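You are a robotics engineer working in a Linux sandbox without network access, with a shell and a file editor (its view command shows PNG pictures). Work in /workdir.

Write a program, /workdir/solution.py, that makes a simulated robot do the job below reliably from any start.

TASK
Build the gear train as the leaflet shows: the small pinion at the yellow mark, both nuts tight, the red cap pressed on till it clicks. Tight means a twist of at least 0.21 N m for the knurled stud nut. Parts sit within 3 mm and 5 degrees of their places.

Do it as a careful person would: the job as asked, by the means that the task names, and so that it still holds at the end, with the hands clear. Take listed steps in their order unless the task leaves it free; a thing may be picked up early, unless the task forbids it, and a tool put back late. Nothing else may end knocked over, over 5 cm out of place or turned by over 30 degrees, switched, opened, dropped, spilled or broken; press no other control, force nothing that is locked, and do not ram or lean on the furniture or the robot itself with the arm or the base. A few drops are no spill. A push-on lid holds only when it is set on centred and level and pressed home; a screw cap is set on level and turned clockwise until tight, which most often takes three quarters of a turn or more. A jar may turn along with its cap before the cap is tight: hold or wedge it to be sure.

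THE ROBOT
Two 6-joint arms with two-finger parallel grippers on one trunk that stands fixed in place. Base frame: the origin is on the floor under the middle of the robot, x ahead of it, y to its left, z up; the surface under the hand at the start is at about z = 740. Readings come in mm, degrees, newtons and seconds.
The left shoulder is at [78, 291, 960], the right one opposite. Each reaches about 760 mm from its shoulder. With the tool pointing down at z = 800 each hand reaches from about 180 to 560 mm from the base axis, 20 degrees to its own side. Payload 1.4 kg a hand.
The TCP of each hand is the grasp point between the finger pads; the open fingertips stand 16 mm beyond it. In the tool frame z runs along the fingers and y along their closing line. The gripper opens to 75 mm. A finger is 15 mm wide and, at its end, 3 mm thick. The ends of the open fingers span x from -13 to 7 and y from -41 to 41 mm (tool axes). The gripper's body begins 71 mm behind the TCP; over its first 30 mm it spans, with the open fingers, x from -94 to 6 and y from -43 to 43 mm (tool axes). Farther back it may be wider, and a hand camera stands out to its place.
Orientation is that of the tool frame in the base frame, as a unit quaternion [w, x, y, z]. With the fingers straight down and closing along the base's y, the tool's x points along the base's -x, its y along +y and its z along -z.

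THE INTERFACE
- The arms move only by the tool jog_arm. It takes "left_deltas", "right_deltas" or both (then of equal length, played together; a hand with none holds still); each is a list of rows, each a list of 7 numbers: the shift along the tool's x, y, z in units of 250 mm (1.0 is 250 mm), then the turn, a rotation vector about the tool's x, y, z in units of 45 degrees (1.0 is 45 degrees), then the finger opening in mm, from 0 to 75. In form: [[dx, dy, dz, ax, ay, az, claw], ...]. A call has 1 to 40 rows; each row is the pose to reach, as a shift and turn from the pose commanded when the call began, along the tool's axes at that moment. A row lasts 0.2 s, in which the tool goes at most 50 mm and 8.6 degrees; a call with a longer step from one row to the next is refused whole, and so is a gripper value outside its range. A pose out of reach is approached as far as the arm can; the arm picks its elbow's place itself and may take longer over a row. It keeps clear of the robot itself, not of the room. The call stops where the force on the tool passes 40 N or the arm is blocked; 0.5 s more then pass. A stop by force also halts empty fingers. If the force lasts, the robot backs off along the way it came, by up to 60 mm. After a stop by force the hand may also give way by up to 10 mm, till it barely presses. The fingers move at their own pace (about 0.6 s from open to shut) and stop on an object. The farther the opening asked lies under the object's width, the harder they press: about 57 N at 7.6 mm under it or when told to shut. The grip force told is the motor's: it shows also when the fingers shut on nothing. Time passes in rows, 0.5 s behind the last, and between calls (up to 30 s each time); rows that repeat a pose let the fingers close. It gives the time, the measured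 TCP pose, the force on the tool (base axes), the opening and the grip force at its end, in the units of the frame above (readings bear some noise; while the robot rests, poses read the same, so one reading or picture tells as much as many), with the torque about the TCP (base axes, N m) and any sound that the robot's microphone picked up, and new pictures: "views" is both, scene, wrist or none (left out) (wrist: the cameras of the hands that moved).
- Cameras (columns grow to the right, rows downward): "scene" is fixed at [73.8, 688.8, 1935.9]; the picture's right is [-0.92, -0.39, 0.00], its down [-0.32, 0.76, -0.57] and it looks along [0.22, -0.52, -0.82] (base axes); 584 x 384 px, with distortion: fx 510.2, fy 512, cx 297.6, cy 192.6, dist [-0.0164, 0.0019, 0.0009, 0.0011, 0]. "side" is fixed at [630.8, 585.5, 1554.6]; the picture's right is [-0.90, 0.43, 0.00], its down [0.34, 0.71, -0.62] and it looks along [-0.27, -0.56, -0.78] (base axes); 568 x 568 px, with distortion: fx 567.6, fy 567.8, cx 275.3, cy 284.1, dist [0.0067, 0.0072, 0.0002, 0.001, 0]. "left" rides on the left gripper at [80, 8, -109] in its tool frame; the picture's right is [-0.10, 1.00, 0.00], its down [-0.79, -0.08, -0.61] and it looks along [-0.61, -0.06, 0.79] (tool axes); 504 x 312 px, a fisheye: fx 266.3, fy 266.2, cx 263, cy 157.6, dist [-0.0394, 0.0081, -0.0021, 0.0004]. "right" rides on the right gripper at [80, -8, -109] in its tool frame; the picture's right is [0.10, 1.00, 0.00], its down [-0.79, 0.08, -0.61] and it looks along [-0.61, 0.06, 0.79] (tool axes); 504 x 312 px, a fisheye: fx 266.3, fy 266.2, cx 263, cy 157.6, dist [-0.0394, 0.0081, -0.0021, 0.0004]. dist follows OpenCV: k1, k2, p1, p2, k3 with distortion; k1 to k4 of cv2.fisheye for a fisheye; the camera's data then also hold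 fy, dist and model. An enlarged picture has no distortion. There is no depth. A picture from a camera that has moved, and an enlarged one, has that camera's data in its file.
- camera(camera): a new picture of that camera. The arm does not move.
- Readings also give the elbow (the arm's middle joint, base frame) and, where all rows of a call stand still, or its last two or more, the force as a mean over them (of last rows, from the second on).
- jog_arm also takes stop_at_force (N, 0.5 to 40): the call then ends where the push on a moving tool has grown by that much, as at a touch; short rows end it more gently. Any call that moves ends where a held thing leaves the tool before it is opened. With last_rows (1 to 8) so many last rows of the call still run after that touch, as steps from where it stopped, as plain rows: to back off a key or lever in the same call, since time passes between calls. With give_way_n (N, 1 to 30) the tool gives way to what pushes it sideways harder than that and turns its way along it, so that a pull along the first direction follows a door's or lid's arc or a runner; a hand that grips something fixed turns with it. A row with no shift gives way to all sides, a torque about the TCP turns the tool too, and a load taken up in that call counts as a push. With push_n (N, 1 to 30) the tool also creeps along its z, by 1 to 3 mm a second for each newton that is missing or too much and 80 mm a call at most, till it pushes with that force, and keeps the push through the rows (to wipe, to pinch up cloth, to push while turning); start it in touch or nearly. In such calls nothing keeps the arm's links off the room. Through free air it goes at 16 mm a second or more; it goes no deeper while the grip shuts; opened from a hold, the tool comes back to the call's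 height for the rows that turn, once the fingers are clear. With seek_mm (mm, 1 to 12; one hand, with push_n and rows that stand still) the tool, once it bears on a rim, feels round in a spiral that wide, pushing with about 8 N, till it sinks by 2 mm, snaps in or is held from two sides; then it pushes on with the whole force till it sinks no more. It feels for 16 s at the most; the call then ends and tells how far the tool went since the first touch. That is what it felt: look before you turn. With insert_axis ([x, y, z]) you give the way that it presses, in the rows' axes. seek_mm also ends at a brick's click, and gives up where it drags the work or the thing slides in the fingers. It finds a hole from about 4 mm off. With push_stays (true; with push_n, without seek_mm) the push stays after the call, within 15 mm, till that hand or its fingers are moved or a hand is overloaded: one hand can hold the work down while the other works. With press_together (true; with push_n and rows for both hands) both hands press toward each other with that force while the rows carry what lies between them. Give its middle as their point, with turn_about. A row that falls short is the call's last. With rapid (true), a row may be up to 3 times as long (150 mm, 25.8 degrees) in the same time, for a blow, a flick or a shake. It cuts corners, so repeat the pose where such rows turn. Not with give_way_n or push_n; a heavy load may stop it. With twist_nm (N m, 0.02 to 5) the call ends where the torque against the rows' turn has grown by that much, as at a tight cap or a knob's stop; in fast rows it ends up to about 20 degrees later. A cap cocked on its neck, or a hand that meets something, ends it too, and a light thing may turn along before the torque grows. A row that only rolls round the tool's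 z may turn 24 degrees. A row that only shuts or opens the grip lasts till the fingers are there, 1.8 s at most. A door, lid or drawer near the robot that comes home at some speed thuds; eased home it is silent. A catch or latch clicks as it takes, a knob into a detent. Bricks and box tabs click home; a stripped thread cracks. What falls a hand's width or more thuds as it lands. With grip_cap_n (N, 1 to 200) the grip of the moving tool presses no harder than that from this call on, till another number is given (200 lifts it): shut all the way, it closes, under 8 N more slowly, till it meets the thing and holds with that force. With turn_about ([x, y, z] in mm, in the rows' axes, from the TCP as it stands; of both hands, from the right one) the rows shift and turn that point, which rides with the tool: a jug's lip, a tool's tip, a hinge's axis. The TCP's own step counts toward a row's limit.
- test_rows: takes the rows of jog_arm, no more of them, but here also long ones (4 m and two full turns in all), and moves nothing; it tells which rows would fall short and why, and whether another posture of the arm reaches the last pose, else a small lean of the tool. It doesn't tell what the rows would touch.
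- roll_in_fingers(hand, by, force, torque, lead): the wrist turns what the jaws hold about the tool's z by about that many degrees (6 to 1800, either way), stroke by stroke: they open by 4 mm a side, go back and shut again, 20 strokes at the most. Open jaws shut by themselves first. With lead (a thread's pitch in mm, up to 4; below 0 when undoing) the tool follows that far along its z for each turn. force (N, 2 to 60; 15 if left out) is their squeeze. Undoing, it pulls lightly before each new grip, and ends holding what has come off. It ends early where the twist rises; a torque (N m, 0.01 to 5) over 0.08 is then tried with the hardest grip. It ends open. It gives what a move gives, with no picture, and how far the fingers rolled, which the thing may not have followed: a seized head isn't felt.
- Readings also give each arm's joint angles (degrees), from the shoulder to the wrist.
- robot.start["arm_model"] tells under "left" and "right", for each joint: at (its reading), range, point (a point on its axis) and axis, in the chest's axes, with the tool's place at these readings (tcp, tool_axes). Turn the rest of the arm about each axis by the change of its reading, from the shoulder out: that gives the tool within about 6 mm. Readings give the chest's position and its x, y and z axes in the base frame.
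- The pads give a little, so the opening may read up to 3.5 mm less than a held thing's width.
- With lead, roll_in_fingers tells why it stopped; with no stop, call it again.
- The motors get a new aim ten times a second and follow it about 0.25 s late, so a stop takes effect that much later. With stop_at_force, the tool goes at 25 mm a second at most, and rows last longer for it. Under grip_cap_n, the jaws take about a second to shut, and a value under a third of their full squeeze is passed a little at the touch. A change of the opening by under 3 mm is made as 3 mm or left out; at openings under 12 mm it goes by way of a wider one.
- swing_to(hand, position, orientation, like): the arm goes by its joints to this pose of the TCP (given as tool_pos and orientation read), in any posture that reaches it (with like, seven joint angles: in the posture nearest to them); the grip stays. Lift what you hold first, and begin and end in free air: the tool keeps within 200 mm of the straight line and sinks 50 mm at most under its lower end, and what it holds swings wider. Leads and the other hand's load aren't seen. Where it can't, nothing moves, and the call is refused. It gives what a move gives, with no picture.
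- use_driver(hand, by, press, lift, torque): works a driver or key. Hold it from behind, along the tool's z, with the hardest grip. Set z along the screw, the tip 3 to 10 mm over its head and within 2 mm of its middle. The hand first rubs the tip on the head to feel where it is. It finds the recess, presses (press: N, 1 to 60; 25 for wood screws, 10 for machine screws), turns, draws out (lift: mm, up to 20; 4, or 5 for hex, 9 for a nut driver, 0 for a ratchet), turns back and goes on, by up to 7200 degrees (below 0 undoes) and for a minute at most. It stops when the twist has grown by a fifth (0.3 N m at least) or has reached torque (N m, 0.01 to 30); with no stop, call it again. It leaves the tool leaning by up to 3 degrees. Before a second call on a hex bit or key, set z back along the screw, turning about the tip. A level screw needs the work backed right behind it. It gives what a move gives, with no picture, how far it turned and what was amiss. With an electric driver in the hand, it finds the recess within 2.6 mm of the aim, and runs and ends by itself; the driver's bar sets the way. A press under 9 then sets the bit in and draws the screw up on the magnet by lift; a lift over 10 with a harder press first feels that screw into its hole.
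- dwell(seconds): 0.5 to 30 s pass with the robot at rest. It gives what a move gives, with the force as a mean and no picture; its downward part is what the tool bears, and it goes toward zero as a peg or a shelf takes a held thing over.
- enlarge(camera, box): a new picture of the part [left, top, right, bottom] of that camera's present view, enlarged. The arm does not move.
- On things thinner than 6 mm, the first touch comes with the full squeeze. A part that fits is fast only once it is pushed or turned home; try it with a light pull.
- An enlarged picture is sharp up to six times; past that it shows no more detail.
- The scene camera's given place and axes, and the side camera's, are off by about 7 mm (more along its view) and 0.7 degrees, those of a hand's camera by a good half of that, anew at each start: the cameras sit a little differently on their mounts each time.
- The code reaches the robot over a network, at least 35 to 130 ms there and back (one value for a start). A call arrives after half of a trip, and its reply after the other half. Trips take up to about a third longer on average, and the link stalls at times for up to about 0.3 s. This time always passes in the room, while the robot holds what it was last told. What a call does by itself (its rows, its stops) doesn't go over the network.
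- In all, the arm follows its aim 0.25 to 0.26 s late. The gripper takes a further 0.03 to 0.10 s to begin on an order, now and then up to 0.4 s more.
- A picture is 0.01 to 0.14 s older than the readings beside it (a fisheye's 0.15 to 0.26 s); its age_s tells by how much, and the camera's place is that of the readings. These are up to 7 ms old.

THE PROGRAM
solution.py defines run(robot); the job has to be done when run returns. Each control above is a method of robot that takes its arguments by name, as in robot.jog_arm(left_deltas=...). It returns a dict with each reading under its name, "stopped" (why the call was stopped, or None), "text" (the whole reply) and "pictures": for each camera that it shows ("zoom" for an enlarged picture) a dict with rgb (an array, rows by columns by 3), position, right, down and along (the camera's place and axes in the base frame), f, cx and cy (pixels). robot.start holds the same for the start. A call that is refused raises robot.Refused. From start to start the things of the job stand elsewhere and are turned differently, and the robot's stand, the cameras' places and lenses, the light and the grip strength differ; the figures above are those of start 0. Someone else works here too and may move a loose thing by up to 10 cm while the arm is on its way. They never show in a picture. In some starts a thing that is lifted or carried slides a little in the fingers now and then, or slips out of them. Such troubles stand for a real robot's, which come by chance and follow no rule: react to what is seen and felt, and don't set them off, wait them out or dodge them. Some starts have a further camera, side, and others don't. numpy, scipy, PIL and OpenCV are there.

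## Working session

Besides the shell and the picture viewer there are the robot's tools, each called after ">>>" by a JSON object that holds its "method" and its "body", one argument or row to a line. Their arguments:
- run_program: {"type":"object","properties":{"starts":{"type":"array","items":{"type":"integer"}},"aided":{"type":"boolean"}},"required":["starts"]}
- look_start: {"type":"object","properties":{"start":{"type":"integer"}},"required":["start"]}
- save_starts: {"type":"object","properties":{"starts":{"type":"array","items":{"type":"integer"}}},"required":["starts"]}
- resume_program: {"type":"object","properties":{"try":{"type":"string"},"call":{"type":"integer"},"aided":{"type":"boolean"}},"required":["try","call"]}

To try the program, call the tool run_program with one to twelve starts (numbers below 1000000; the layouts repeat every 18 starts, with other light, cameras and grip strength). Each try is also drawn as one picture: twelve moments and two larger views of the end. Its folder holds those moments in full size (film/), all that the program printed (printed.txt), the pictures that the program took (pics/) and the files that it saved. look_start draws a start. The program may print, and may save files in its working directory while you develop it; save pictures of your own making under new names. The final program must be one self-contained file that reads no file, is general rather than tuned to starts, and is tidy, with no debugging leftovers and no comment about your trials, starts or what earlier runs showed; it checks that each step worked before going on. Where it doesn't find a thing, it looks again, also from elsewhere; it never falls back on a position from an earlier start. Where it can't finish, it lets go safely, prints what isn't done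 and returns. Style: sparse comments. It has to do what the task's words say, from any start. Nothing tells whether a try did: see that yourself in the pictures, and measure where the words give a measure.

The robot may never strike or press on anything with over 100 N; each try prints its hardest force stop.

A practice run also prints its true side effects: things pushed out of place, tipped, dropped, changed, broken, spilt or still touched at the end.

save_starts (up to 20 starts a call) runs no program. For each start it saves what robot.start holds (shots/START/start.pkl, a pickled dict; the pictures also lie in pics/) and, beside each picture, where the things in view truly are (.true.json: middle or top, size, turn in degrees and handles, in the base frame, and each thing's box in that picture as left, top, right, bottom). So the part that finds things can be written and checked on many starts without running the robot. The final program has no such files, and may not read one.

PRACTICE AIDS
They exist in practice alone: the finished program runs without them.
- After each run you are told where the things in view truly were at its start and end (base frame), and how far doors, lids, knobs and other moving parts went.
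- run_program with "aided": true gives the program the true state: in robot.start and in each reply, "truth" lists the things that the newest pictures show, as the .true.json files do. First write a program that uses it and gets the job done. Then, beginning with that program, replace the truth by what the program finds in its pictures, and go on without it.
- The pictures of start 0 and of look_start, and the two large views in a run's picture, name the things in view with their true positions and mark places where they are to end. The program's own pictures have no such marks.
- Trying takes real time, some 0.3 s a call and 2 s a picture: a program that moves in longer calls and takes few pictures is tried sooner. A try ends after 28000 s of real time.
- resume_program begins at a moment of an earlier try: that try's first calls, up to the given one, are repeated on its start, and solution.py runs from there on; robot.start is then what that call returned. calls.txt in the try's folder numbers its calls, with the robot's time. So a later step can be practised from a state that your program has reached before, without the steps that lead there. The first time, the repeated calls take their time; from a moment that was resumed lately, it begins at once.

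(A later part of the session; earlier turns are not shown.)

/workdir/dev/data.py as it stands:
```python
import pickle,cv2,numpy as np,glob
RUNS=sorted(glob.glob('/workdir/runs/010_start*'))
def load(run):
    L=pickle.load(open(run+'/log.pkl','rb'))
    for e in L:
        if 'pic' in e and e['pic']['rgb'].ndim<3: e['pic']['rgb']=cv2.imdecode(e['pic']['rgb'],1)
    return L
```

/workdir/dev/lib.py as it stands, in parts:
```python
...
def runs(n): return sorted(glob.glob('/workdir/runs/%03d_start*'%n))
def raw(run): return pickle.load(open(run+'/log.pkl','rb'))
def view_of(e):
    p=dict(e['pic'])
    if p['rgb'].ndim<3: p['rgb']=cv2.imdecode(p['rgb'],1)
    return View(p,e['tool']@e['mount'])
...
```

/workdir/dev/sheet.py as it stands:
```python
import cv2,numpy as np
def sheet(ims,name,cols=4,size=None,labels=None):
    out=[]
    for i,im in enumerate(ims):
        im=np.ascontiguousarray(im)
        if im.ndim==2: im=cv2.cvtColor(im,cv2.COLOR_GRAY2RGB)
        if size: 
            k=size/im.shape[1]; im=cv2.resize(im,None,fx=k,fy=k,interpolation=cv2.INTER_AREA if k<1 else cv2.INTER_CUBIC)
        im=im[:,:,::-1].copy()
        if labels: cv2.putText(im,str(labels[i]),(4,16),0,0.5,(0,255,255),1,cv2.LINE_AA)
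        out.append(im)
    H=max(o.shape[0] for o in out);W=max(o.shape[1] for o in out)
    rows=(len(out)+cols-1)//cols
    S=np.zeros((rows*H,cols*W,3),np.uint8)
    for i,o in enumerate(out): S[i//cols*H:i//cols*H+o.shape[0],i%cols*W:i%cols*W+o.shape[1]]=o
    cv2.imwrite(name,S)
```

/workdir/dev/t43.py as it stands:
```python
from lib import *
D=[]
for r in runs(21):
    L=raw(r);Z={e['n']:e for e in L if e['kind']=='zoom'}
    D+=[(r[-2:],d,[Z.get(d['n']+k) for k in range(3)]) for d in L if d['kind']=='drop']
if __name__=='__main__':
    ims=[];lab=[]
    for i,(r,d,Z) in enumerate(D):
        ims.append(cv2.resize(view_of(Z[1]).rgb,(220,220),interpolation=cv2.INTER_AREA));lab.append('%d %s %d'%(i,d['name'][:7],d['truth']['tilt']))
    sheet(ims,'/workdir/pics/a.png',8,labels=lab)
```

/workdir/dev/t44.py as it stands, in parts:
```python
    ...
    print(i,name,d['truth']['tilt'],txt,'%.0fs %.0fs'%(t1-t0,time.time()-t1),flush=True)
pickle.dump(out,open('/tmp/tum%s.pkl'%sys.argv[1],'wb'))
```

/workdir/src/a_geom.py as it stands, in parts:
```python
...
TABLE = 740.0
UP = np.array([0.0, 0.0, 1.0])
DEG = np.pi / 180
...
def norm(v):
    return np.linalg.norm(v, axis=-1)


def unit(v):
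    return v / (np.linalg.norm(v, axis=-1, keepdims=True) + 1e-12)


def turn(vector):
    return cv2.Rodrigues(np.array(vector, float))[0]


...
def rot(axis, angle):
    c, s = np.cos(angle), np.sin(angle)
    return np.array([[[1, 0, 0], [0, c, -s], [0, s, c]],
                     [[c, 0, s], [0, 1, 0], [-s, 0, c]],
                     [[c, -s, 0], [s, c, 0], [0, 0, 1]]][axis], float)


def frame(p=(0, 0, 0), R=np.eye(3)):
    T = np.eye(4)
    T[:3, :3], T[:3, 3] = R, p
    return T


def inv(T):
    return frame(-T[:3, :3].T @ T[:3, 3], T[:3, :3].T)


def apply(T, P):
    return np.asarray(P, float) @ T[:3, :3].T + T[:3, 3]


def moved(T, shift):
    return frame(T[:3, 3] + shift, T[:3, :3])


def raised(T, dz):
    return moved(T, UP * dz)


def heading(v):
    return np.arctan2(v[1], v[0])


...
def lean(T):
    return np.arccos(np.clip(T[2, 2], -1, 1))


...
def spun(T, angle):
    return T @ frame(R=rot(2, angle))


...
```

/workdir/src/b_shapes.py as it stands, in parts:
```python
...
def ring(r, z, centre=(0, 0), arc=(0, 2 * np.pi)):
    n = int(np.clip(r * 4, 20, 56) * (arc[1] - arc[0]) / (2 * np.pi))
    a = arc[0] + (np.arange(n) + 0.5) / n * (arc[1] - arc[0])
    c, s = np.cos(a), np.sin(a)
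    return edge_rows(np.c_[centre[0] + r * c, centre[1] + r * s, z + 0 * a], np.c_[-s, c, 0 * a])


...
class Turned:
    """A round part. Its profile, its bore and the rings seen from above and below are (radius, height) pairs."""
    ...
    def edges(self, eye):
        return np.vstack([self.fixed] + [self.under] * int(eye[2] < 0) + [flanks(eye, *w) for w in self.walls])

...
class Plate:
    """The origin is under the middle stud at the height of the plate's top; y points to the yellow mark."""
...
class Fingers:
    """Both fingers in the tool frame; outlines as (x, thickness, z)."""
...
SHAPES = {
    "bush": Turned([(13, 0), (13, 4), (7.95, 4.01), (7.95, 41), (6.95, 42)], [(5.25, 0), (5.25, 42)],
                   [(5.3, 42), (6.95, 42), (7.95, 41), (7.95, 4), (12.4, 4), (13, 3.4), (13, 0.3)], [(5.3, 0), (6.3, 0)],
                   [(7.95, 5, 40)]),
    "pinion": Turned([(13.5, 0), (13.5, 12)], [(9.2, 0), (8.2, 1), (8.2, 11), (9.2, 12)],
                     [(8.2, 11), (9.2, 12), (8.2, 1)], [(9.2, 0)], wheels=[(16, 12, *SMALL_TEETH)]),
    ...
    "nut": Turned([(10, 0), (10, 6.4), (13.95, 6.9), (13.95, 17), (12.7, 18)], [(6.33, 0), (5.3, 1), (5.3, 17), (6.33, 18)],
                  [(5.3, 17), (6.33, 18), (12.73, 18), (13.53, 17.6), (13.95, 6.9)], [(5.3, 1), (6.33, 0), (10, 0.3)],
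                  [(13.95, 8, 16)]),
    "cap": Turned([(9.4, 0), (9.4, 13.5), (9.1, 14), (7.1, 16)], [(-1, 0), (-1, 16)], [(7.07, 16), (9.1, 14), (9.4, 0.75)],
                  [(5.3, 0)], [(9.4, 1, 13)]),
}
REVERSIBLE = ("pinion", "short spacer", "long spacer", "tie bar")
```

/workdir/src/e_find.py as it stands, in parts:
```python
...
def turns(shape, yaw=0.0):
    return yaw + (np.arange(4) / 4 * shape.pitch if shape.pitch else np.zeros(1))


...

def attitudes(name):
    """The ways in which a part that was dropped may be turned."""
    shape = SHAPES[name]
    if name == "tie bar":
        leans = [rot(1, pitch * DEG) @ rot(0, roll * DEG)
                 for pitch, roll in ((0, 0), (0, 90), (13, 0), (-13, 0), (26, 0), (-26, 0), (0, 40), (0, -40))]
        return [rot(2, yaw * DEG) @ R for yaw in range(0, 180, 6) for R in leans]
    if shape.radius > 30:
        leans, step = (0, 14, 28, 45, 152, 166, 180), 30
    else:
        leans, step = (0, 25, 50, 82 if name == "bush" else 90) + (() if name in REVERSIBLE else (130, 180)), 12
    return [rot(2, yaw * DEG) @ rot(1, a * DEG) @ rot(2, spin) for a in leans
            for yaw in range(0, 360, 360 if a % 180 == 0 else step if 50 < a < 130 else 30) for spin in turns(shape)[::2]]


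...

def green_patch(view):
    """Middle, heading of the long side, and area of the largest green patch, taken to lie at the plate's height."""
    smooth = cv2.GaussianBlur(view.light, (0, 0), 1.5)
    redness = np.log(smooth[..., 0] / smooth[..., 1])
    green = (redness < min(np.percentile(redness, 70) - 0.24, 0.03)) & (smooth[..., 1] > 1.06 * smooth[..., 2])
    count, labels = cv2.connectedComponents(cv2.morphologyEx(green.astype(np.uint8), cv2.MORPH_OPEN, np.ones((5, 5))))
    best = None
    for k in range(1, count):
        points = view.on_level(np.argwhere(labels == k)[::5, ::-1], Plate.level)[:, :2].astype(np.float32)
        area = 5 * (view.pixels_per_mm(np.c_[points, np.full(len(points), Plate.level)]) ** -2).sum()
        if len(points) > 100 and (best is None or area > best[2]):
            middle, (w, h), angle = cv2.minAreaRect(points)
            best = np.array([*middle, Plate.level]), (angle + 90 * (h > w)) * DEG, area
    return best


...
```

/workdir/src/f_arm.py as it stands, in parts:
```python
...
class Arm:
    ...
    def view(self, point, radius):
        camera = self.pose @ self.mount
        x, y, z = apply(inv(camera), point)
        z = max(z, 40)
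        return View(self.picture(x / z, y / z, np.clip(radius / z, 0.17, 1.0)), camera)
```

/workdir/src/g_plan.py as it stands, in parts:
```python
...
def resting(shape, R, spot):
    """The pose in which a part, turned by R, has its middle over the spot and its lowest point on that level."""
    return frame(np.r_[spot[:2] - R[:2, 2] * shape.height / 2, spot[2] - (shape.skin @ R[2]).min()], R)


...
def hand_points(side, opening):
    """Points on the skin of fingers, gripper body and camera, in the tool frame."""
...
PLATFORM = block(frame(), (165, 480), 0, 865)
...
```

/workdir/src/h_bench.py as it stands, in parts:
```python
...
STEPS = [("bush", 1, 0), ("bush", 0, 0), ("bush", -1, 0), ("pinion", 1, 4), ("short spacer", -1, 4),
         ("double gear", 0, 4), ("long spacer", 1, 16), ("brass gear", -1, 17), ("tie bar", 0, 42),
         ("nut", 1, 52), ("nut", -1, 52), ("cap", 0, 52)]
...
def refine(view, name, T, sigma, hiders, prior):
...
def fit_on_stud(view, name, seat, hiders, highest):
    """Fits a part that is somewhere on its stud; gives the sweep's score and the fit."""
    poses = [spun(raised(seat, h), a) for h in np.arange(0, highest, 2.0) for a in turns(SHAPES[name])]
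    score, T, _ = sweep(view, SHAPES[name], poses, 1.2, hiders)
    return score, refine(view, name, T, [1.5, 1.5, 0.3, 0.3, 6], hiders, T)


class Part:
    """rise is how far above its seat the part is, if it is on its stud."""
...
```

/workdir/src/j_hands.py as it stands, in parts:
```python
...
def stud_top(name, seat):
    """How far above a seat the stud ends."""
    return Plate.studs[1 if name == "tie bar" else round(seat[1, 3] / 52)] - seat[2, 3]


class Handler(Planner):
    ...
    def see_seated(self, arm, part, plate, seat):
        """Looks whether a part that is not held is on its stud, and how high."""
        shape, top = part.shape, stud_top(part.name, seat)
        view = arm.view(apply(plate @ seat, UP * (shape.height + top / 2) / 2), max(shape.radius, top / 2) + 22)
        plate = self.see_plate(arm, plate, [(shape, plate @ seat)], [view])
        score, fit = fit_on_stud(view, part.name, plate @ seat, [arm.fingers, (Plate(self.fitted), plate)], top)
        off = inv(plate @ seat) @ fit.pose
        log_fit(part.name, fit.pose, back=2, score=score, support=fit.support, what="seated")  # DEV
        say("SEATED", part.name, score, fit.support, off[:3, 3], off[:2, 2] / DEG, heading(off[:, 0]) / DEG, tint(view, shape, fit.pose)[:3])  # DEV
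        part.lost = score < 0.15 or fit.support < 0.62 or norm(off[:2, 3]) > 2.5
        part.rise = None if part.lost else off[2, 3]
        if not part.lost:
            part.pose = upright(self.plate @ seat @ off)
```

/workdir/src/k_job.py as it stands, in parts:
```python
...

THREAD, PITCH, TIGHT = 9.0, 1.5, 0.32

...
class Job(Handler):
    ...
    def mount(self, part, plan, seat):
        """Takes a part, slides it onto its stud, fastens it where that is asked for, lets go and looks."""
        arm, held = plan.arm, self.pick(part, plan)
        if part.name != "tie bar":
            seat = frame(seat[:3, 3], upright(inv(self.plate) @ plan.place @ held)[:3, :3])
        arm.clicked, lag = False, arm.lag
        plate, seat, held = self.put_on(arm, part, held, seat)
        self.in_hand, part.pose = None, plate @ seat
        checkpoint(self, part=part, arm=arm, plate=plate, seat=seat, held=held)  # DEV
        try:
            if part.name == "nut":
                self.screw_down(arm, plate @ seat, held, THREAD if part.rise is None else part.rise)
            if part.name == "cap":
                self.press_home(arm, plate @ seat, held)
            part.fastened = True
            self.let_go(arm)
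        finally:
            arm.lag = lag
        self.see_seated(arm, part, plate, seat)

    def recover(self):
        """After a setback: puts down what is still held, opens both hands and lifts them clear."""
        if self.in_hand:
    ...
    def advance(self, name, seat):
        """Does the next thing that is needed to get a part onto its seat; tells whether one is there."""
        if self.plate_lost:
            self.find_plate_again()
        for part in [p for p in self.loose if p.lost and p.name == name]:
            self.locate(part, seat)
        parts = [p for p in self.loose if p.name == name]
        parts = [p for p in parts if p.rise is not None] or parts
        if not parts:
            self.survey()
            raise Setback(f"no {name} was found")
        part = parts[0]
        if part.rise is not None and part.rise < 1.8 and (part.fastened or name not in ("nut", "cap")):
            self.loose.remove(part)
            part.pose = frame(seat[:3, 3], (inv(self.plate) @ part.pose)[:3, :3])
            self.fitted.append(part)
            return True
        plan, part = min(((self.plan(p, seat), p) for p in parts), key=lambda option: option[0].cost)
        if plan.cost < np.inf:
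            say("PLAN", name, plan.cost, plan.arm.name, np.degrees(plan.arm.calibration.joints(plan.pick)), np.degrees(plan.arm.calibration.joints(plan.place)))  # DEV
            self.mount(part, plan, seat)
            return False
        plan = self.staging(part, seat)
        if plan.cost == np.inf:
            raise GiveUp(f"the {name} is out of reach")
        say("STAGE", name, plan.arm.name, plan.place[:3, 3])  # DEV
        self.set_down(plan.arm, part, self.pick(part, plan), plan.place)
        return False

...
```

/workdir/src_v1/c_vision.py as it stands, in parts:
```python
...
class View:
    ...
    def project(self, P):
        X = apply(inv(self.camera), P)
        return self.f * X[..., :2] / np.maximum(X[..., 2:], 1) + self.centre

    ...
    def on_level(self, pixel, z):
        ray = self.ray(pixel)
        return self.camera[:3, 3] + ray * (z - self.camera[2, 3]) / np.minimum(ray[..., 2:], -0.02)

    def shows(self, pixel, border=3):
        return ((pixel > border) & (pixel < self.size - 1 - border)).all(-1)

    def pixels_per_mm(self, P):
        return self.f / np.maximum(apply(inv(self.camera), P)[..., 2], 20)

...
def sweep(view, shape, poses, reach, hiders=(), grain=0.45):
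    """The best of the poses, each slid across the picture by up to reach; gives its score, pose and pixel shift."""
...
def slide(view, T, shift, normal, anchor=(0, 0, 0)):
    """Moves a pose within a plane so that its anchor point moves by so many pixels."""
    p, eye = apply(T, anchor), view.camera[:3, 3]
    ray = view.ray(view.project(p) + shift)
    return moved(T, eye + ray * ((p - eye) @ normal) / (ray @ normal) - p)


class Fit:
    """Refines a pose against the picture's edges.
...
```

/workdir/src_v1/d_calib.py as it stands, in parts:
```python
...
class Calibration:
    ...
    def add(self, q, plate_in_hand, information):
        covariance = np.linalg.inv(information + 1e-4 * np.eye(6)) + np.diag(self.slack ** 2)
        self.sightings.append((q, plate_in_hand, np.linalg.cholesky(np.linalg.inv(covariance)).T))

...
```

```bash
cd /workdir && cat > dev/t50.py <<'E'
from lib import *
C=[]
for r in runs(20)+runs(22):
    Z=[e for e in raw(r) if e['kind']=='zoom'];done={}
    for a,b in zip(Z,Z[1:]):
        fs=[f for f in a['fits'] if f[2].get('what')=='seated']
        if fs and any(f[2].get('what')=='seated' and f[1] is fs[0][1] for f in b['fits']):
            name,T,m=fs[0];plate=[f for f in a['fits'] if f[0]=='plate'][0][1];loc=inv(plate)@T
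            k=[i for i,s in enumerate(STEPS) if s[0]==name and s[1]==round(loc[1,3]/52)][0]
            seat=frame([0,52*STEPS[k][1],STEPS[k][2]],rot(2,heading(loc[:,0])));done[k]=Part(name,seat)
            C.append((r[-3:],a['n'],name,a,plate,seat,[done[j] for j in range(k) if j in done],m))
def old(view,name,seat,hiders,highest): return fit_on_stud(view,name,seat,hiders,highest)
def new(view,name,seat,hiders,highest,al=float(sys.argv[2]) if len(sys.argv)>2 else .5):
    shape=SHAPES[name]
    poses=[spun(raised(seat,h),a) for h in np.arange(0,highest,2.0) for a in turns(shape)]
    score,T,shift=sweep(view,shape,poses,2,hiders)
    fit=refine(view,name,slide(view,T,shift,UP,UP*shape.height*.7),[1.5,1.5,al,al,6],hiders,T)
    return score,fit
if __name__=='__main__':
  R=[]
  for r,n,name,a,plate,seat,fitted,m in C[int(sys.argv[1])::2]:
    v=view_of(a);hid=[(Fingers(a['opening']),a['tool']),(Plate(fitted),plate)];top=stud_top(name,seat)
    s,f=new(v,name,plate@seat,hid,top);off=inv(plate@seat)@f.pose
    R.append((s,f.support,off[2,3],norm(off[:2,3])))
    if f.support<.7 or m['support']<.7 or abs(off[2,3])>1.3: print(r,n,name,'old %.2f %.2f'%(m['score'],m['support']),'new %.2f %.2f'%(s,f.support),off[:3,3])
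  R=np.array(R);print(len(R),np.percentile(R,[5,25,50,75,95],axis=0).T)
E
(python dev/t50.py 0 1.0 > /tmp/p0.txt &  python dev/t50.py 1 1.0 > /tmp/p1.txt; wait); cat /tmp/p0.txt /tmp/p1.txt
```

```text
109 54 bush old 0.29 0.57 new 0.29 0.80 [-0.18 -0.02  0.04]
110 103 brass gear old 0.21 0.44 new 0.21 0.93 [-3.35  0.49  1.81]
128 113 nut old 0.25 0.52 new 0.25 0.87 [-0.33  0.05  0.32]
133 50 bush old 0.29 0.45 new 0.29 0.79 [ 0.76 -0.43  1.23]
133 59 pinion old 0.22 0.65 new 0.22 0.90 [ 0.3   0.13 -0.08]
133 95 brass gear old 0.19 0.45 new 0.21 0.93 [-3.01  0.4   2.15]
133 130 nut old 0.26 0.80 new 0.26 0.89 [ 0.55 -0.69  3.3 ]
134 114 tie bar old 0.21 0.65 new 0.21 0.86 [-1.57 -0.28 -0.65]
135 109 nut old 0.22 0.84 new 0.22 0.85 [ 0.01 -0.29  8.49]
137 124 nut old 0.23 0.83 new 0.23 0.85 [-0.34 -0.52  8.57]
142 56 short spacer old 0.14 0.51 new 0.15 0.50 [-0.17 -0.49 -4.76]
78 [[ 0.21  0.24  0.26  0.28  0.29]
 [ 0.81  0.84  0.87  0.9   0.94]
 [-0.74 -0.21 -0.01  0.34  1.86]
 [ 0.15  0.25  0.38  0.62  0.88]]
112 61 pinion old 0.21 0.40 new 0.19 0.86 [ 0.31  0.48 -0.16]
112 72 short spacer old 0.25 0.58 new 0.25 0.77 [ 0.08 -0.84  4.39]
112 99 brass gear old 0.23 0.62 new 0.24 0.88 [-2.15  1.02  1.76]
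112 119 nut old 0.24 0.38 new 0.24 0.88 [-0.37  0.01  0.31]
113 33 bush old 0.27 0.52 new 0.27 0.78 [-0.07 -0.12 -0.16]
113 96 brass gear old 0.05 0.29 new 0.16 0.86 [-0.97  2.39 -1.23]
128 135 cap old 0.25 0.93 new 0.25 0.87 [-0.08  0.24  1.71]
132 112 nut old 0.24 0.90 new 0.24 0.90 [-0.23 -0.23  1.45]
134 52 bush old 0.10 0.50 new 0.10 0.75 [-0.56 -0.39  0.98]
142 58 short spacer old 0.07 0.45 new 0.08 0.35 [-0.23  0.25 -3.08]
78 [[ 0.2   0.23  0.25  0.28  0.29]
 [ 0.81  0.86  0.88  0.9   0.93]
 [-0.62 -0.16  0.11  0.34  1.29]
 [ 0.09  0.22  0.35  0.56  0.87]]
```

```bash
cd /workdir && (python dev/t50.py 0 .35 > /tmp/p0.txt &  python dev/t50.py 1 .35 > /tmp/p1.txt; wait); cat /tmp/p0.txt /tmp/p1.txt; grep -A12 "379 c175 p73 SEATED" runs/020_start112/trace.txt | cut -c1-150;  grep -B4 "379 c175 p73 plate" runs/020_start112/trace.txt | cut -c1-150
```

```text
109 54 bush old 0.29 0.57 new 0.29 0.79 [-0.13  0.03 -0.07]
110 103 brass gear old 0.21 0.44 new 0.21 0.55 [-0.3   0.07 -1.4 ]
128 113 nut old 0.25 0.52 new 0.25 0.87 [-0.09  0.04  0.08]
133 50 bush old 0.29 0.45 new 0.29 0.82 [ 0.38 -0.07  2.09]
133 59 pinion old 0.22 0.65 new 0.22 0.91 [0.17 0.16 0.07]
133 95 brass gear old 0.19 0.45 new 0.21 0.61 [-0.33  0.07 -0.69]
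133 130 nut old 0.26 0.80 new 0.26 0.82 [ 0.16 -0.49  3.65]
134 114 tie bar old 0.21 0.65 new 0.21 0.70 [-0.43 -0.18  0.49]
135 109 nut old 0.22 0.84 new 0.22 0.86 [-0.05 -0.11  8.23]
137 124 nut old 0.23 0.83 new 0.23 0.82 [-0.08 -0.15  8.09]
142 56 short spacer old 0.14 0.51 new 0.15 0.51 [-0.1  -0.17 -5.77]
78 [[ 0.21  0.24  0.26  0.28  0.29]
 [ 0.77  0.83  0.87  0.89  0.94]
 [-0.66 -0.19  0.04  0.25  1.36]
 [ 0.08  0.15  0.21  0.37  0.54]]
112 61 pinion old 0.21 0.40 new 0.19 0.86 [ 0.12  0.37 -0.01]
112 72 short spacer old 0.25 0.58 new 0.25 0.73 [-0.14 -0.18  5.25]
112 99 brass gear old 0.23 0.62 new 0.24 0.65 [-0.29  0.16 -0.45]
112 119 nut old 0.24 0.38 new 0.24 0.88 [-0.12  0.04  0.06]
113 33 bush old 0.27 0.52 new 0.27 0.79 [-0.01 -0.1  -0.28]
113 96 brass gear old 0.05 0.29 new 0.16 0.64 [-0.47  0.28 -3.42]
128 135 cap old 0.25 0.93 new 0.25 0.86 [0.   0.21 1.65]
134 52 bush old 0.10 0.50 new 0.10 0.58 [-0.16 -0.12  1.65]
142 58 short spacer old 0.07 0.45 new 0.08 0.34 [-0.08  0.07 -3.19]
78 [[ 0.2   0.23  0.25  0.28  0.29]
 [ 0.72  0.85  0.88  0.89  0.93]
 [-0.52 -0.14  0.04  0.22  1.22]
 [ 0.06  0.11  0.2   0.33  0.48]]
  379 c175 p73 SEATED short spacer 0.25 0.58 [-0.18  0.07  3.87] [ 0.61 -0.34] 0.00 [-0.96  0.26  0.1 ]
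  391 c179 p75 plate 0.81 996 [-0.4   0.16 -0.54] [ 0.02 -0.03 -0.02]
  391 c179 p75 SEATED short spacer 0.26 0.86 [0.05 0.15 0.15] [0.23 0.15] -0.00 [-0.94  0.28  0.08]
  391 c179 p75 PLAN double gear 0.48 right [ 11.43  15.74 139.63   7.11  -1.65  -5.8 ] [ 36.63  37.06  96.59  29.33  -6.2  -22.35]
  396 c181 p76 loose double gear 0.22 0.95 [0.16 1.98 0.44] 0.44 [-0.23 -0.16  0.26]
  402 c183 p76 at grasp [-1.36  0.54 -0.51] [ 1.  -0.8  1.1]
  404 c184 p76 gripped 35.10 40.50 [0.89 0.13 0.8 ]
  411 c187 p77 held double gear 0.27 0.98 [ 0.09  0.11 -0.2 ] [-0.1   0.21 -0.01] 35.10
  411 c188 p78 plate 0.78 395 [0.18 0.49 0.4 ] [ 0.13 -0.01  0.1 ]
  411 c188 p78 off [ 1.09 -1.05  1.62] [-0.08  0.32] 0.12 miss [-1.94 -0.71 -1.37] [ 0.29  0.61  0.22 -0.16  0.34  0.39]
  414 c190 p79 held double gear 0.28 0.99 [ 0.01  0.   -0.01] [-0.01  0.01 -0.  ] 35.10
  414 c191 p80 plate 0.78 400 [-0.14  0.11  0.08] [0.04 0.03 0.01]
  414 c191 p80 off [ 0.25 -0.11 -0.29] [0.14 0.04] -0.01 miss [-0.26  0.09  0.29] [ 0.26  0.53  0.32 -0.23  0.31  0.37]
  368 c168 p71    at [ 0.63  0.57 66.09] [-0.08 -0.12] [-0.6 -0.7  0.3]
  371 c169 p71    at [ 0.19 -0.17 29.76] [ 0.08 -0.12] [ 0.3 -0.4  1.5]
  374 c170 p71    at [-0.04 -0.56 -0.86] [0.08 0.04] [-0.2 -1.1  4.1]
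  374 c170 p71 checkpoint 170
  379 c175 p73 plate 0.61 826 [-0.59  1.15 -0.35] [0.27 0.13 0.  ]
```

```bash
cd /workdir && python - <<'E'
def sub(p,a,b):
    s=open(p).read();assert s.count(a)==1,(p,a,s.count(a));open(p,'w').write(s.replace(a,b))
sub('src/h_bench.py','''    score, T, _ = sweep(view, SHAPES[name], poses, 1.2, hiders)
    return score, refine(view, name, T, [1.5, 1.5, 0.3, 0.3, 6], hiders, T)''',
'''    score, T, shift = sweep(view, SHAPES[name], poses, 2, hiders)
    return score, refine(view, name, slide(view, T, shift, UP, UP * SHAPES[name].height * 0.7), [1.5, 1.5, 0.7, 0.7, 6], hiders, T)''')
sub('src/j_hands.py','part.lost = score < 0.15 or fit.support < 0.62 or norm(off[:2, 3]) > 2.5','part.lost = score < 0.14 or fit.support < 0.64 or norm(off[:2, 3]) > 3.5')
sub('src/k_job.py','''        self.see_seated(arm, part, plate, seat)

    def recover''','''        self.see_seated(arm, part, plate, seat)
        part.lost = part.lost or part.rise > SEATED

    def recover''')
sub('src/k_job.py','part.rise < 1.8 and','part.rise <= SEATED and')
sub('src/k_job.py','THREAD, PITCH, TIGHT = 9.0, 1.5, 0.32','THREAD, PITCH, TIGHT, SEATED = 9.0, 1.5, 0.32, 1.8')
sub('src/b_shapes.py','[self.under] * int(eye[2] < 0)','[self.under] * int(eye[2] < 0.5 * norm(eye[:2]))')
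sub('src/b_shapes.py','[(5.25, 0), (5.25, 42)],','[(6.3, 0), (5.25, 1), (5.25, 42)],')
sub('src/b_shapes.py','''(13, 0.3)], [(5.3, 0), (6.3, 0)],
                   [(7.95, 5, 40)]),''','''(13, 0.3)],
                   [(5.3, 1), (6.3, 0), (12.4, 0)], [(7.95, 5, 40)]),''')
sub('src/b_shapes.py','''(13.95, 6.9)], [(5.3, 1), (6.33, 0), (10, 0.3)],
                  [(13.95, 8, 16)]),''','''(13.95, 6.9)],
                  [(5.3, 1), (6.33, 0), (10, 0.3), (10, 6.3)], [(13.95, 8, 16), (10, 1, 5.5)]),''')
sub('src/b_shapes.py','''"cap": Turned([(9.4, 0), (9.4, 13.5), (9.1, 14), (7.1, 16)], [(-1, 0), (-1, 16)], [(7.07, 16), (9.1, 14), (9.4, 0.75)],
                  [(5.3, 0)],''','''"cap": Turned([(9.4, 0), (9.4, 13.5), (9.1, 14), (7.1, 16)], [(-1, 0), (-1, 16)], [(7.07, 16), (9.1, 14), (9.4, 0.75)],
                  [(5.6, 0)],''')
s=open('src/e_find.py').read()
a=s.index('def attitudes(name):');b=s.index('def green_patch')
s=s[:a]+'''def outline_mask(view, clouds, grow=0.0):
    """Marks the pixels within the outline of each cloud of points, grown by so many pixels."""
    mask = np.zeros(view.rgb.shape[:2], np.uint8)
    for P in clouds:
        if (apply(inv(view.camera), P)[:, 2] > 10).all():
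            cv2.fillConvexPoly(mask, cv2.convexHull(view.project(P).astype(np.int32)), 1)
    return cv2.distanceTransform(1 - mask, cv2.DIST_L2, 3) <= grow


def odd_patches(view, plate, known):
    """Pixels at which the colour stands out from the table or the plate and no known thing is, clearest first."""
    scale = view.pixels_per_mm(view.on_level(view.size / 2, TABLE))
    colour = np.log(cv2.GaussianBlur(view.light, (0, 0), 1.5) - 12) @ np.float32([[1.3, 0, 0], [-1.3, -1, 0.22], [0, 1, 0]])
    top, body = (apply(plate, list(product(*np.outer(np.subtract(Plate.half, 9 * k), [-1, 1]), (0, -22 * (1 - k))))) for k in (1, 0))
    rows, columns = np.indices(view.size[::-1])
    ground = view.on_level(np.dstack([columns, rows]), TABLE)
    free, odd = ~outline_mask(view, known, 2.5 * scale) & (ground[..., 0] > 170), 0
    for region in (outline_mask(view, [top]), ~outline_mask(view, [body], 3 * scale)):
        weight = (region & free)[..., None] * np.float32([1, 1, 1])
        usual = cv2.blur(colour * weight, (int(70 * scale),) * 2) / (cv2.blur(weight, (int(70 * scale),) * 2) + 1e-6)
        odd = odd + np.minimum(norm((colour - usual) * weight), 0.4)
    odd = cv2.GaussianBlur(odd, (0, 0), 4.5 * scale)
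    peaks = (odd > 0.07) & (odd >= cv2.dilate(odd, np.ones((int(30 * scale),) * 2)))
    return np.argwhere(peaks)[np.argsort(-odd[peaks]), ::-1]


def attitudes(name):
    """The ways in which a part that was dropped may be turned."""
    shape = SHAPES[name]
    if name == "tie bar":
        leans = [rot(1, pitch * DEG) @ rot(0, roll * DEG) for pitch in (0, -13, 13, -26, 26) for roll in (0, -22, 22)]
        return [rot(2, yaw * DEG) @ R for yaw in range(0, 180, 6) for R in leans]
    if shape.radius > 30:
        leans = (0, 14, 28, 42)
    else:
        leans = (0, 25, 50, 98 if name == "bush" else 90) + (() if name in REVERSIBLE else (130, 180))
    return [rot(2, yaw * DEG) @ rot(1, a * DEG) @ rot(2, spin) for a in leans
            for yaw in range(0, 360, 360 if a % 180 == 0 else 12 if 50 < a < 130 else 30) for spin in turns(shape)[::2]]


def fit_tumbled(view, name, guess, hiders, reach):
    """Fits a part that lies anyhow near a guess; gives the sweep's score and the fit."""
    shape, bar = SHAPES[name], name == "tie bar"
    middle, ray = UP * shape.height / 2, unit(guess[:3, 3] - view.camera[:3, 3])
    tips = product((-8, 0, 8), (-6, 0, 6), (-2, 0, 2)) if bar else product((-8, 0, 8), (-8, 0, 8), (0,))
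    poses = [spun(guess @ frame(middle, turn(np.radians(tip))) @ frame(-middle), a) for tip in tips for a in turns(shape)]
    _, T, shift = sweep(view, shape, poses, reach, hiders)
    T = slide(view, T, shift, ray, middle)
    score, T, shift = sweep(view, shape, [moved(T, ray * d) for d in range(-12, 13, 3)], 2, hiders)
    T = slide(view, T, shift, ray, middle)
    spins = {"double gear": range(0, 90, 10), "tie bar": (0, 180)}.get(name, (0,))
    fits = (Fit([view], shape, spun(T, a * DEG), [8, 8, 8 if shape.period else 0.01, 10, 10, 10], [2, 1.2, 0.8, 0.5, 0.5],
                hiders, T @ frame(middle)) for a in spins)
    return score, max(fits, key=lambda fit: fit.support)


def fit_anyhow(view, name, spots, hiders):
    """Fits a part of which only is known that it rests near one of the spots; gives the sweep's score and the fit."""
    shape, found, fits = SHAPES[name], [], []
    for R, spot in product(attitudes(name), spots):
        T = resting(shape, R, spot)
        T = slide(view, T, view.project(spot + UP * 10) - view.project(apply(T, UP * shape.height / 2)), UP, UP * shape.height / 2)
        score, T, shift = sweep(view, shape, [T], max(shape.radius * 0.8, 14), (), 1.2 if name == "tie bar" else 0.6)
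        found.append((score, slide(view, T, shift, UP, UP * shape.height / 2)))
    tried = []
    for _, T in sorted(found, key=lambda f: -f[0]):
        axis = T[:3, 0 if name == "tie bar" else 2]
        if len(tried) < 6 and all(axis @ a < np.cos(20 * DEG) or abs(T[2, 3] - z) > 15 for a, z in tried):
            tried.append((axis, T[2, 3]))
            fits.append(fit_tumbled(view, name, T, hiders, 4))
    return max(fits, key=lambda f: f[0] + f[1].support)


'''+s[b:]
open('src/e_find.py','w').write(s)
E
cat > dev/t51.py <<'E'
from t43 import *
def known_of(d,Z):
    K=[apply(T,SHAPES[n].skin) for n,T in d['others']];P=d['plate']
    K+=[apply(P,np.vstack([ring(5,z,(0,52*k))[:,:3] for z in (0,top)])) for k,top in Plate.studs.items()]
    x,y0,y1,_=Plate.mark;K.append(apply(P,list(product((-x,x),(y0,y1),(0,)))))
    H=hand_points(1,Z['opening'])[:72];K+=[apply(Z['tool'],H[(H[:,1]*s>0)&(H[:,2]>-50)]) for s in (-1,1)]
    return K
if __name__=='__main__':
  ims=[];lab=[]
  for i,(r,d,Z) in enumerate(D):
    v=view_of(Z[0]);t0=time.time();U=odd_patches(v,d['plate'],known_of(d,Z[0]));uc=v.project(d['centre']);sc=v.pixels_per_mm(d['centre'])
    e=norm(U-uc)/sc;ok=np.where(e<max(SHAPES[d['name']].radius*.9,16))[0]
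    print(i,d['name'],int(d['truth']['tilt']),len(U),'rank',ok[:1],e[ok[:1]],'' if v.shows(uc) else 'OUT','%.1fs'%(time.time()-t0))
    if not len(ok) or ok[0]>2:
        im=v.rgb.copy();cv2.circle(im,tuple(int(x) for x in uc),30,(0,255,255),1)
        for k,u in enumerate(U[:9]): cv2.putText(im,str(k),(int(u[0])-6,int(u[1])+6),0,.7,(255,0,255),2)
        ims.append(cv2.resize(im,(370,370)));lab.append(i)
  sheet(ims,'/workdir/pics/a.png',4,labels=lab)
E
python dev/t51.py | paste - - | column -t -s$'\t'
```

```text
bash: column: command not found
```

View /workdir/pics/a.png

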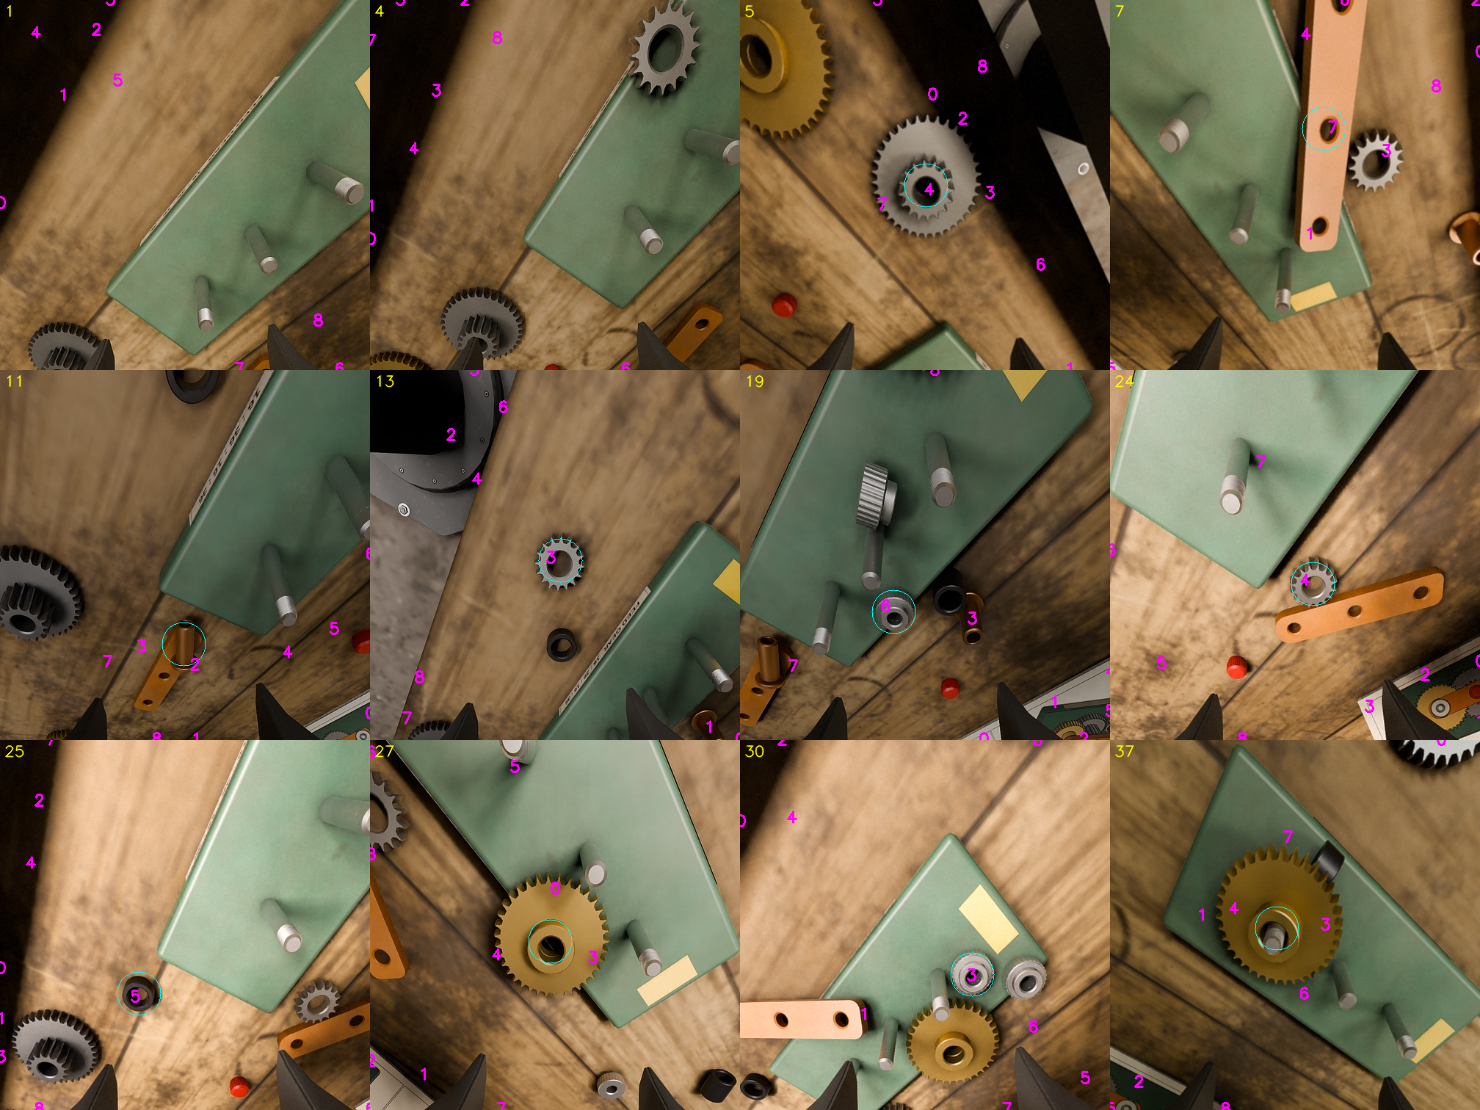

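```bash
cd /workdir && python - <<'E'
def sub(p,a,b):
    s=open(p).read();assert s.count(a)==1,(p,a,s.count(a));open(p,'w').write(s.replace(a,b))
sub('src/e_find.py','def odd_patches(view, plate, known):','def odd_patches(view, size, plate, known):')
sub('src/e_find.py','''    rows, columns = np.indices(view.size[::-1])
    ground = view.on_level(np.dstack([columns, rows]), TABLE)
    free, odd = ~outline_mask(view, known, 2.5 * scale) & (ground[..., 0] > 170), 0
''','''    pixels = np.dstack(np.indices(view.size[::-1])[::-1])
    past_robot = np.minimum(*(view.on_level(pixels, z)[..., 0] for z in (TABLE, PLATFORM[-1]))) > PLATFORM[3] + 5
    free, odd = ~outline_mask(view, known, 2.5 * scale) & past_robot, 0
''')
sub('src/e_find.py','''    odd = cv2.GaussianBlur(odd, (0, 0), 4.5 * scale)
    peaks = (odd > 0.07) & (odd >= cv2.dilate(odd, np.ones((int(30 * scale),) * 2)))''',
'''    odd = cv2.GaussianBlur(odd, (0, 0), 0.4 * size * scale, borderType=cv2.BORDER_CONSTANT)
    peaks = (odd > 0.07) & (odd >= cv2.dilate(odd, np.ones((int(2 * size * scale),) * 2)))''')
sub('dev/t51.py',"odd_patches(v,d['plate']","odd_patches(v,min(SHAPES[d['name']].radius,40),d['plate']")
sub('dev/t51.py',"    return K","    K.append(apply(LEAF[int(d['r'])],list(product((-10,100),(-225,225),(0,)))+[(100,-225,200),(100,225,200)]));return K")
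sub('dev/t51.py',"from t43 import *","from t43 import *\nfrom t24 import LEAF\nfor r,d,Z in D: d['r']=r.strip('t')")
E
python dev/t51.py | paste - - - 
```

```text
0 bush 98 33 rank [0] [4.1]  0.1s	1 bush 0 13 rank [] [] OUT 0.1s	2 pinion 0 16 rank [2] [13.8]  0.1s
3 short spacer 180 25 rank [0] [4.22]  0.1s	4 long spacer 90 19 rank [] [] OUT 0.1s	5 double gear 0 2 rank [] []  0.1s
6 brass gear 0 1 rank [0] [18.93]  0.1s	7 tie bar 28 5 rank [0] [31.66]  0.1s	8 nut 180 23 rank [0] [1.03]  0.1s
9 nut 90 16 rank [1] [14.9]  0.1s	10 cap 90 46 rank [0] [2.97]  0.1s	11 bush 100 9 rank [] []  0.1s
12 bush 98 7 rank [0] [4.63]  0.1s	13 pinion 0 11 rank [2] [7.34]  0.1s	14 short spacer 180 13 rank [0] [7.02]  0.1s
15 long spacer 0 13 rank [0] [4.84]  0.1s	16 double gear 0 3 rank [1] [10.66]  0.1s	17 brass gear 0 2 rank [] []  0.1s
18 nut 90 9 rank [0] [2.19]  0.1s	19 nut 180 9 rank [1] [7.98]  0.1s	20 cap 180 19 rank [0] [0.77]  0.1s
21 bush 0 11 rank [0] [4.51]  0.1s	22 bush 0 23 rank [0] [1.96]  0.1s	23 bush 98 8 rank [0] [3.15]  0.1s
24 pinion 180 13 rank [0] [7.2]  0.1s	25 short spacer 0 21 rank [5] [4.06]  0.1s	26 long spacer 90 20 rank [0] [2.96]  0.1s
27 brass gear 0 4 rank [1] [28.49]  0.1s	28 tie bar 21 4 rank [1] [58.98]  0.1s	29 nut 180 12 rank [1] [11.2]  0.1s
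30 nut 180 12 rank [3] [1.49]  0.1s	31 bush 98 24 rank [0] [5.58]  0.1s	32 bush 0 15 rank [0] [2.21]  0.1s
33 bush 98 15 rank [0] [5.7]  0.1s	34 pinion 0 19 rank [0] [5.91]  0.1s	35 short spacer 90 9 rank [0] [0.48]  0.1s
36 long spacer 90 30 rank [0] [5.77]  0.1s	37 brass gear 16 3 rank [] []  0.1s	
```

```bash
cd /workdir && python - <<'E'
def sub(p,a,b):
    s=open(p).read();assert s.count(a)==1,(p,a,s.count(a));open(p,'w').write(s.replace(a,b))
sub('src/e_find.py','''        usual = cv2.blur(colour * weight, (int(70 * scale),) * 2) / (cv2.blur(weight, (int(70 * scale),) * 2) + 1e-6)
''','''        window = (int(6 * size * scale),) * 2
        usual = cv2.blur(colour * weight, window) / (cv2.blur(weight, window) + 1e-6)
''')
E
python dev/t51.py | grep -v "rank \[[012]\] \[[0-9]\." | paste - - -
cat > dev/t52.py <<'E'
from t51 import *
def levels(v,u,plate):
    S=[v.on_level(u,z+10)-UP*10 for z in TABLE+np.array([0,22,38,54,70])]
    return [p for p in S if (p[2]<TABLE+1 and not (np.abs(apply(inv(plate),p)[:2])<np.subtract(Plate.half,10)).all()) or p[2]>TABLE+1 and (np.abs(apply(inv(plate),p)[:2])<np.add(Plate.half,12)).all()]
out={}
for i,(r,d,Z) in list(enumerate(D))[int(sys.argv[1])::2]:
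    if len(sys.argv)>2 and str(i) not in sys.argv[2:]: continue
    v=view_of(Z[0]);name=d['name'];shape=SHAPES[name];t0=time.time();v1=view_of(Z[1])
    U=odd_patches(v,min(shape.radius,40),d['plate'],known_of(d,Z[0]));uc=v.project(d['centre']);e=norm(U-uc)/v.pixels_per_mm(d['centre']);ok=np.where(e<max(shape.radius*.9,16))[0]
    u=U[ok[0]] if len(ok) else uc
    hid=[(Fingers(Z[0]['opening']),Z[0]['tool']),(Plate(),d['plate'])]+[(SHAPES[n],T) for n,T in d['others'] if norm(T[:3,3]-d['centre'])<70]
    S=levels(v,u,d['plate']);s,f=fit_anyhow(v1,name,S,hid);out[i]=(s,f.support,f.pose,hid)
    txt='%d %s %d | %.2f %.2f lean %d'%(i,name,d['truth']['tilt'],s,f.support,lean(f.pose)/DEG)+' %s'%(apply(f.pose,UP*shape.height/2)-d['centre'])+' %.0fs'%(time.time()-t0)
    for k in [k for k in range(min(len(U),4)) if e[k]>shape.radius+25][:2]:
        s,f=fit_anyhow(v,name,levels(v,U[k],d['plate']),hid);txt+=' F %.2f %.2f'%(s,f.support)
    print(txt,flush=True)
pickle.dump(out,open('/tmp/tum%s.pkl'%sys.argv[1],'wb'))
E
(timeout 560 python dev/t52.py 0 > /tmp/p0.txt 2>&1 &  timeout 560 python dev/t52.py 1 > /tmp/p1.txt 2>&1; wait); sort -n /tmp/p0.txt /tmp/p1.txt
```

```text
1 bush 0 15 rank [] [] OUT 0.1s	2 pinion 0 17 rank [2] [13.44]  0.1s	4 long spacer 90 20 rank [] [] OUT 0.1s
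5 double gear 0 3 rank [0] [21.51]  0.1s	7 tie bar 28 6 rank [0] [49.26]  0.1s	9 nut 90 22 rank [1] [14.37]  0.1s
11 bush 100 10 rank [] []  0.1s	17 brass gear 0 2 rank [0] [24.49]  0.1s	25 short spacer 0 21 rank [4] [3.78]  0.1s
27 brass gear 0 3 rank [0] [22.79]  0.1s	28 tie bar 21 4 rank [1] [44.42]  0.1s	29 nut 180 14 rank [1] [11.2]  0.1s
37 brass gear 16 4 rank [] []  0.1s		
0 bush 98 | 0.23 0.96 lean 97 [-0.4   1.76 -1.35] 1s F 0.13 0.52 F 0.12 0.70
1 bush 0 | -1.00 0.00 lean 11 [ 1.81 -3.52 11.33] 0s F 0.09 0.49 F 0.09 0.56
2 pinion 0 | 0.22 0.97 lean 0 [ 0.7  -0.45  0.25] 1s F 0.15 0.59 F 0.16 0.55
3 short spacer 180 | 0.31 0.89 lean 0 [-0.07  0.47  0.34] 1s F 0.13 0.48 F 0.14 0.40
4 long spacer 90 | 0.17 0.77 lean 32 [-1.44 -5.62 -2.87] 1s F 0.18 0.58 F 0.18 0.75
5 double gear 0 | 0.16 0.67 lean 6 [ 1.95  1.36 -1.49] 2s F 0.03 0.46 F 0.12 0.57
6 brass gear 0 | 0.23 0.91 lean 0 [ 0.8  -1.71 -1.16] 1s F 0.04 0.22 F 0.11 0.55
7 tie bar 28 | 0.20 0.51 lean 35 [-25.18 -45.57  -1.33] 2s F 0.10 0.42
8 nut 180 | 0.23 0.76 lean 179 [ 0.36  0.2  -1.43] 1s F 0.18 0.79 F 0.09 0.43
9 nut 90 | 0.13 0.61 lean 59 [ 5.4  10.06 30.83] 1s F 0.14 0.42 F 0.16 0.76
10 cap 90 | 0.21 0.74 lean 90 [-0.94 -3.51 -1.09] 0s F 0.08 0.51 F 0.17 0.74
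11 bush 100 | 0.21 0.67 lean 99 [ 3.94 -5.71 -4.94] 1s F 0.16 0.65 F 0.22 0.92
12 bush 98 | 0.18 0.90 lean 97 [-3.11  1.18  0.95] 1s F 0.07 0.36 F 0.13 0.35
13 pinion 0 | 0.24 0.97 lean 0 [ 0.02 -1.54  0.06] 1s F 0.24 0.71 F 0.19 0.83
14 short spacer 180 | 0.28 0.88 lean 0 [-0.67  1.48  0.9 ] 1s F 0.19 0.63 F 0.16 0.49
15 long spacer 0 | 0.27 0.88 lean 0 [0.31 0.16 0.4 ] 1s F 0.18 0.53 F 0.18 0.74
16 double gear 0 | 0.14 0.45 lean 9 [-6.67 -1.07  7.46] 2s F 0.05 0.36 F 0.04 0.20
17 brass gear 0 | 0.21 0.91 lean 0 [0.06 1.49 0.2 ] 2s F 0.20 0.52
18 nut 90 | 0.16 0.79 lean 90 [ 0.21 -0.19  1.18] 1s F 0.11 0.69 F 0.11 0.39
19 nut 180 | 0.21 0.79 lean 175 [ 1.06 -0.61 -1.73] 1s F 0.11 0.66 F 0.21 0.73
20 cap 180 | 0.26 0.80 lean 168 [-1.34 -0.67  1.01] 1s F 0.16 0.78
21 bush 0 | 0.27 0.90 lean 0 [0.88 0.59 0.55] 1s F 0.13 0.57 F 0.17 0.57
22 bush 0 | 0.27 0.95 lean 0 [1.45 1.13 1.54] 1s F 0.08 0.67 F 0.07 0.68
23 bush 98 | 0.21 0.87 lean 97 [1.11 1.82 1.63] 1s F 0.15 0.57 F 0.09 0.53
24 pinion 180 | 0.24 0.97 lean 0 [-0.34  0.07 -0.86] 1s F 0.27 0.77 F 0.24 0.91
25 short spacer 0 | 0.30 0.93 lean 0 [-0.58  0.08  1.03] 1s F 0.14 0.68 F 0.15 0.63
26 long spacer 90 | 0.20 0.95 lean 89 [ 0.78 -0.31 -1.43] 1s F 0.13 0.44 F 0.18 0.82
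27 brass gear 0 | 0.22 0.92 lean 0 [ 0.84  2.01 -0.96] 2s F 0.12 0.56 F 0.08 0.31
28 tie bar 21 | 0.27 0.56 lean 9 [-34.14 -38.32 -14.6 ] 3s F 0.12 0.49 F 0.11 0.49
29 nut 180 | 0.21 0.76 lean 174 [ 1.21 -0.11 -4.69] 1s F 0.11 0.52 F 0.18 0.76
30 nut 180 | 0.23 0.88 lean 179 [ 0.02 -0.23 -1.57] 1s F 0.11 0.55 F 0.14 0.39
31 bush 98 | 0.17 0.53 lean 104 [2.66 2.55 3.73] 1s F 0.20 0.69 F 0.19 0.45
32 bush 0 | 0.26 0.96 lean 0 [1.91 0.18 0.77] 1s F 0.11 0.36 F 0.07 0.44
33 bush 98 | 0.21 0.89 lean 97 [ 4.23  5.71 -0.21] 1s F 0.19 0.66 F 0.14 0.44
34 pinion 0 | 0.25 0.97 lean 0 [ 3.28  2.17 -0.18] 1s F 0.11 0.65 F 0.13 0.55
35 short spacer 90 | 0.22 0.94 lean 90 [-0.59  0.06 -0.37] 1s F 0.17 0.65 F 0.23 0.64
36 long spacer 90 | 0.21 0.90 lean 89 [ 3.92  3.57 -1.08] 1s F 0.11 0.57 F 0.12 0.48
37 brass gear 16 | 0.21 0.90 lean 15 [-0.03  0.13 -0.49] 2s F 0.09 0.26 F 0.06 0.39
```

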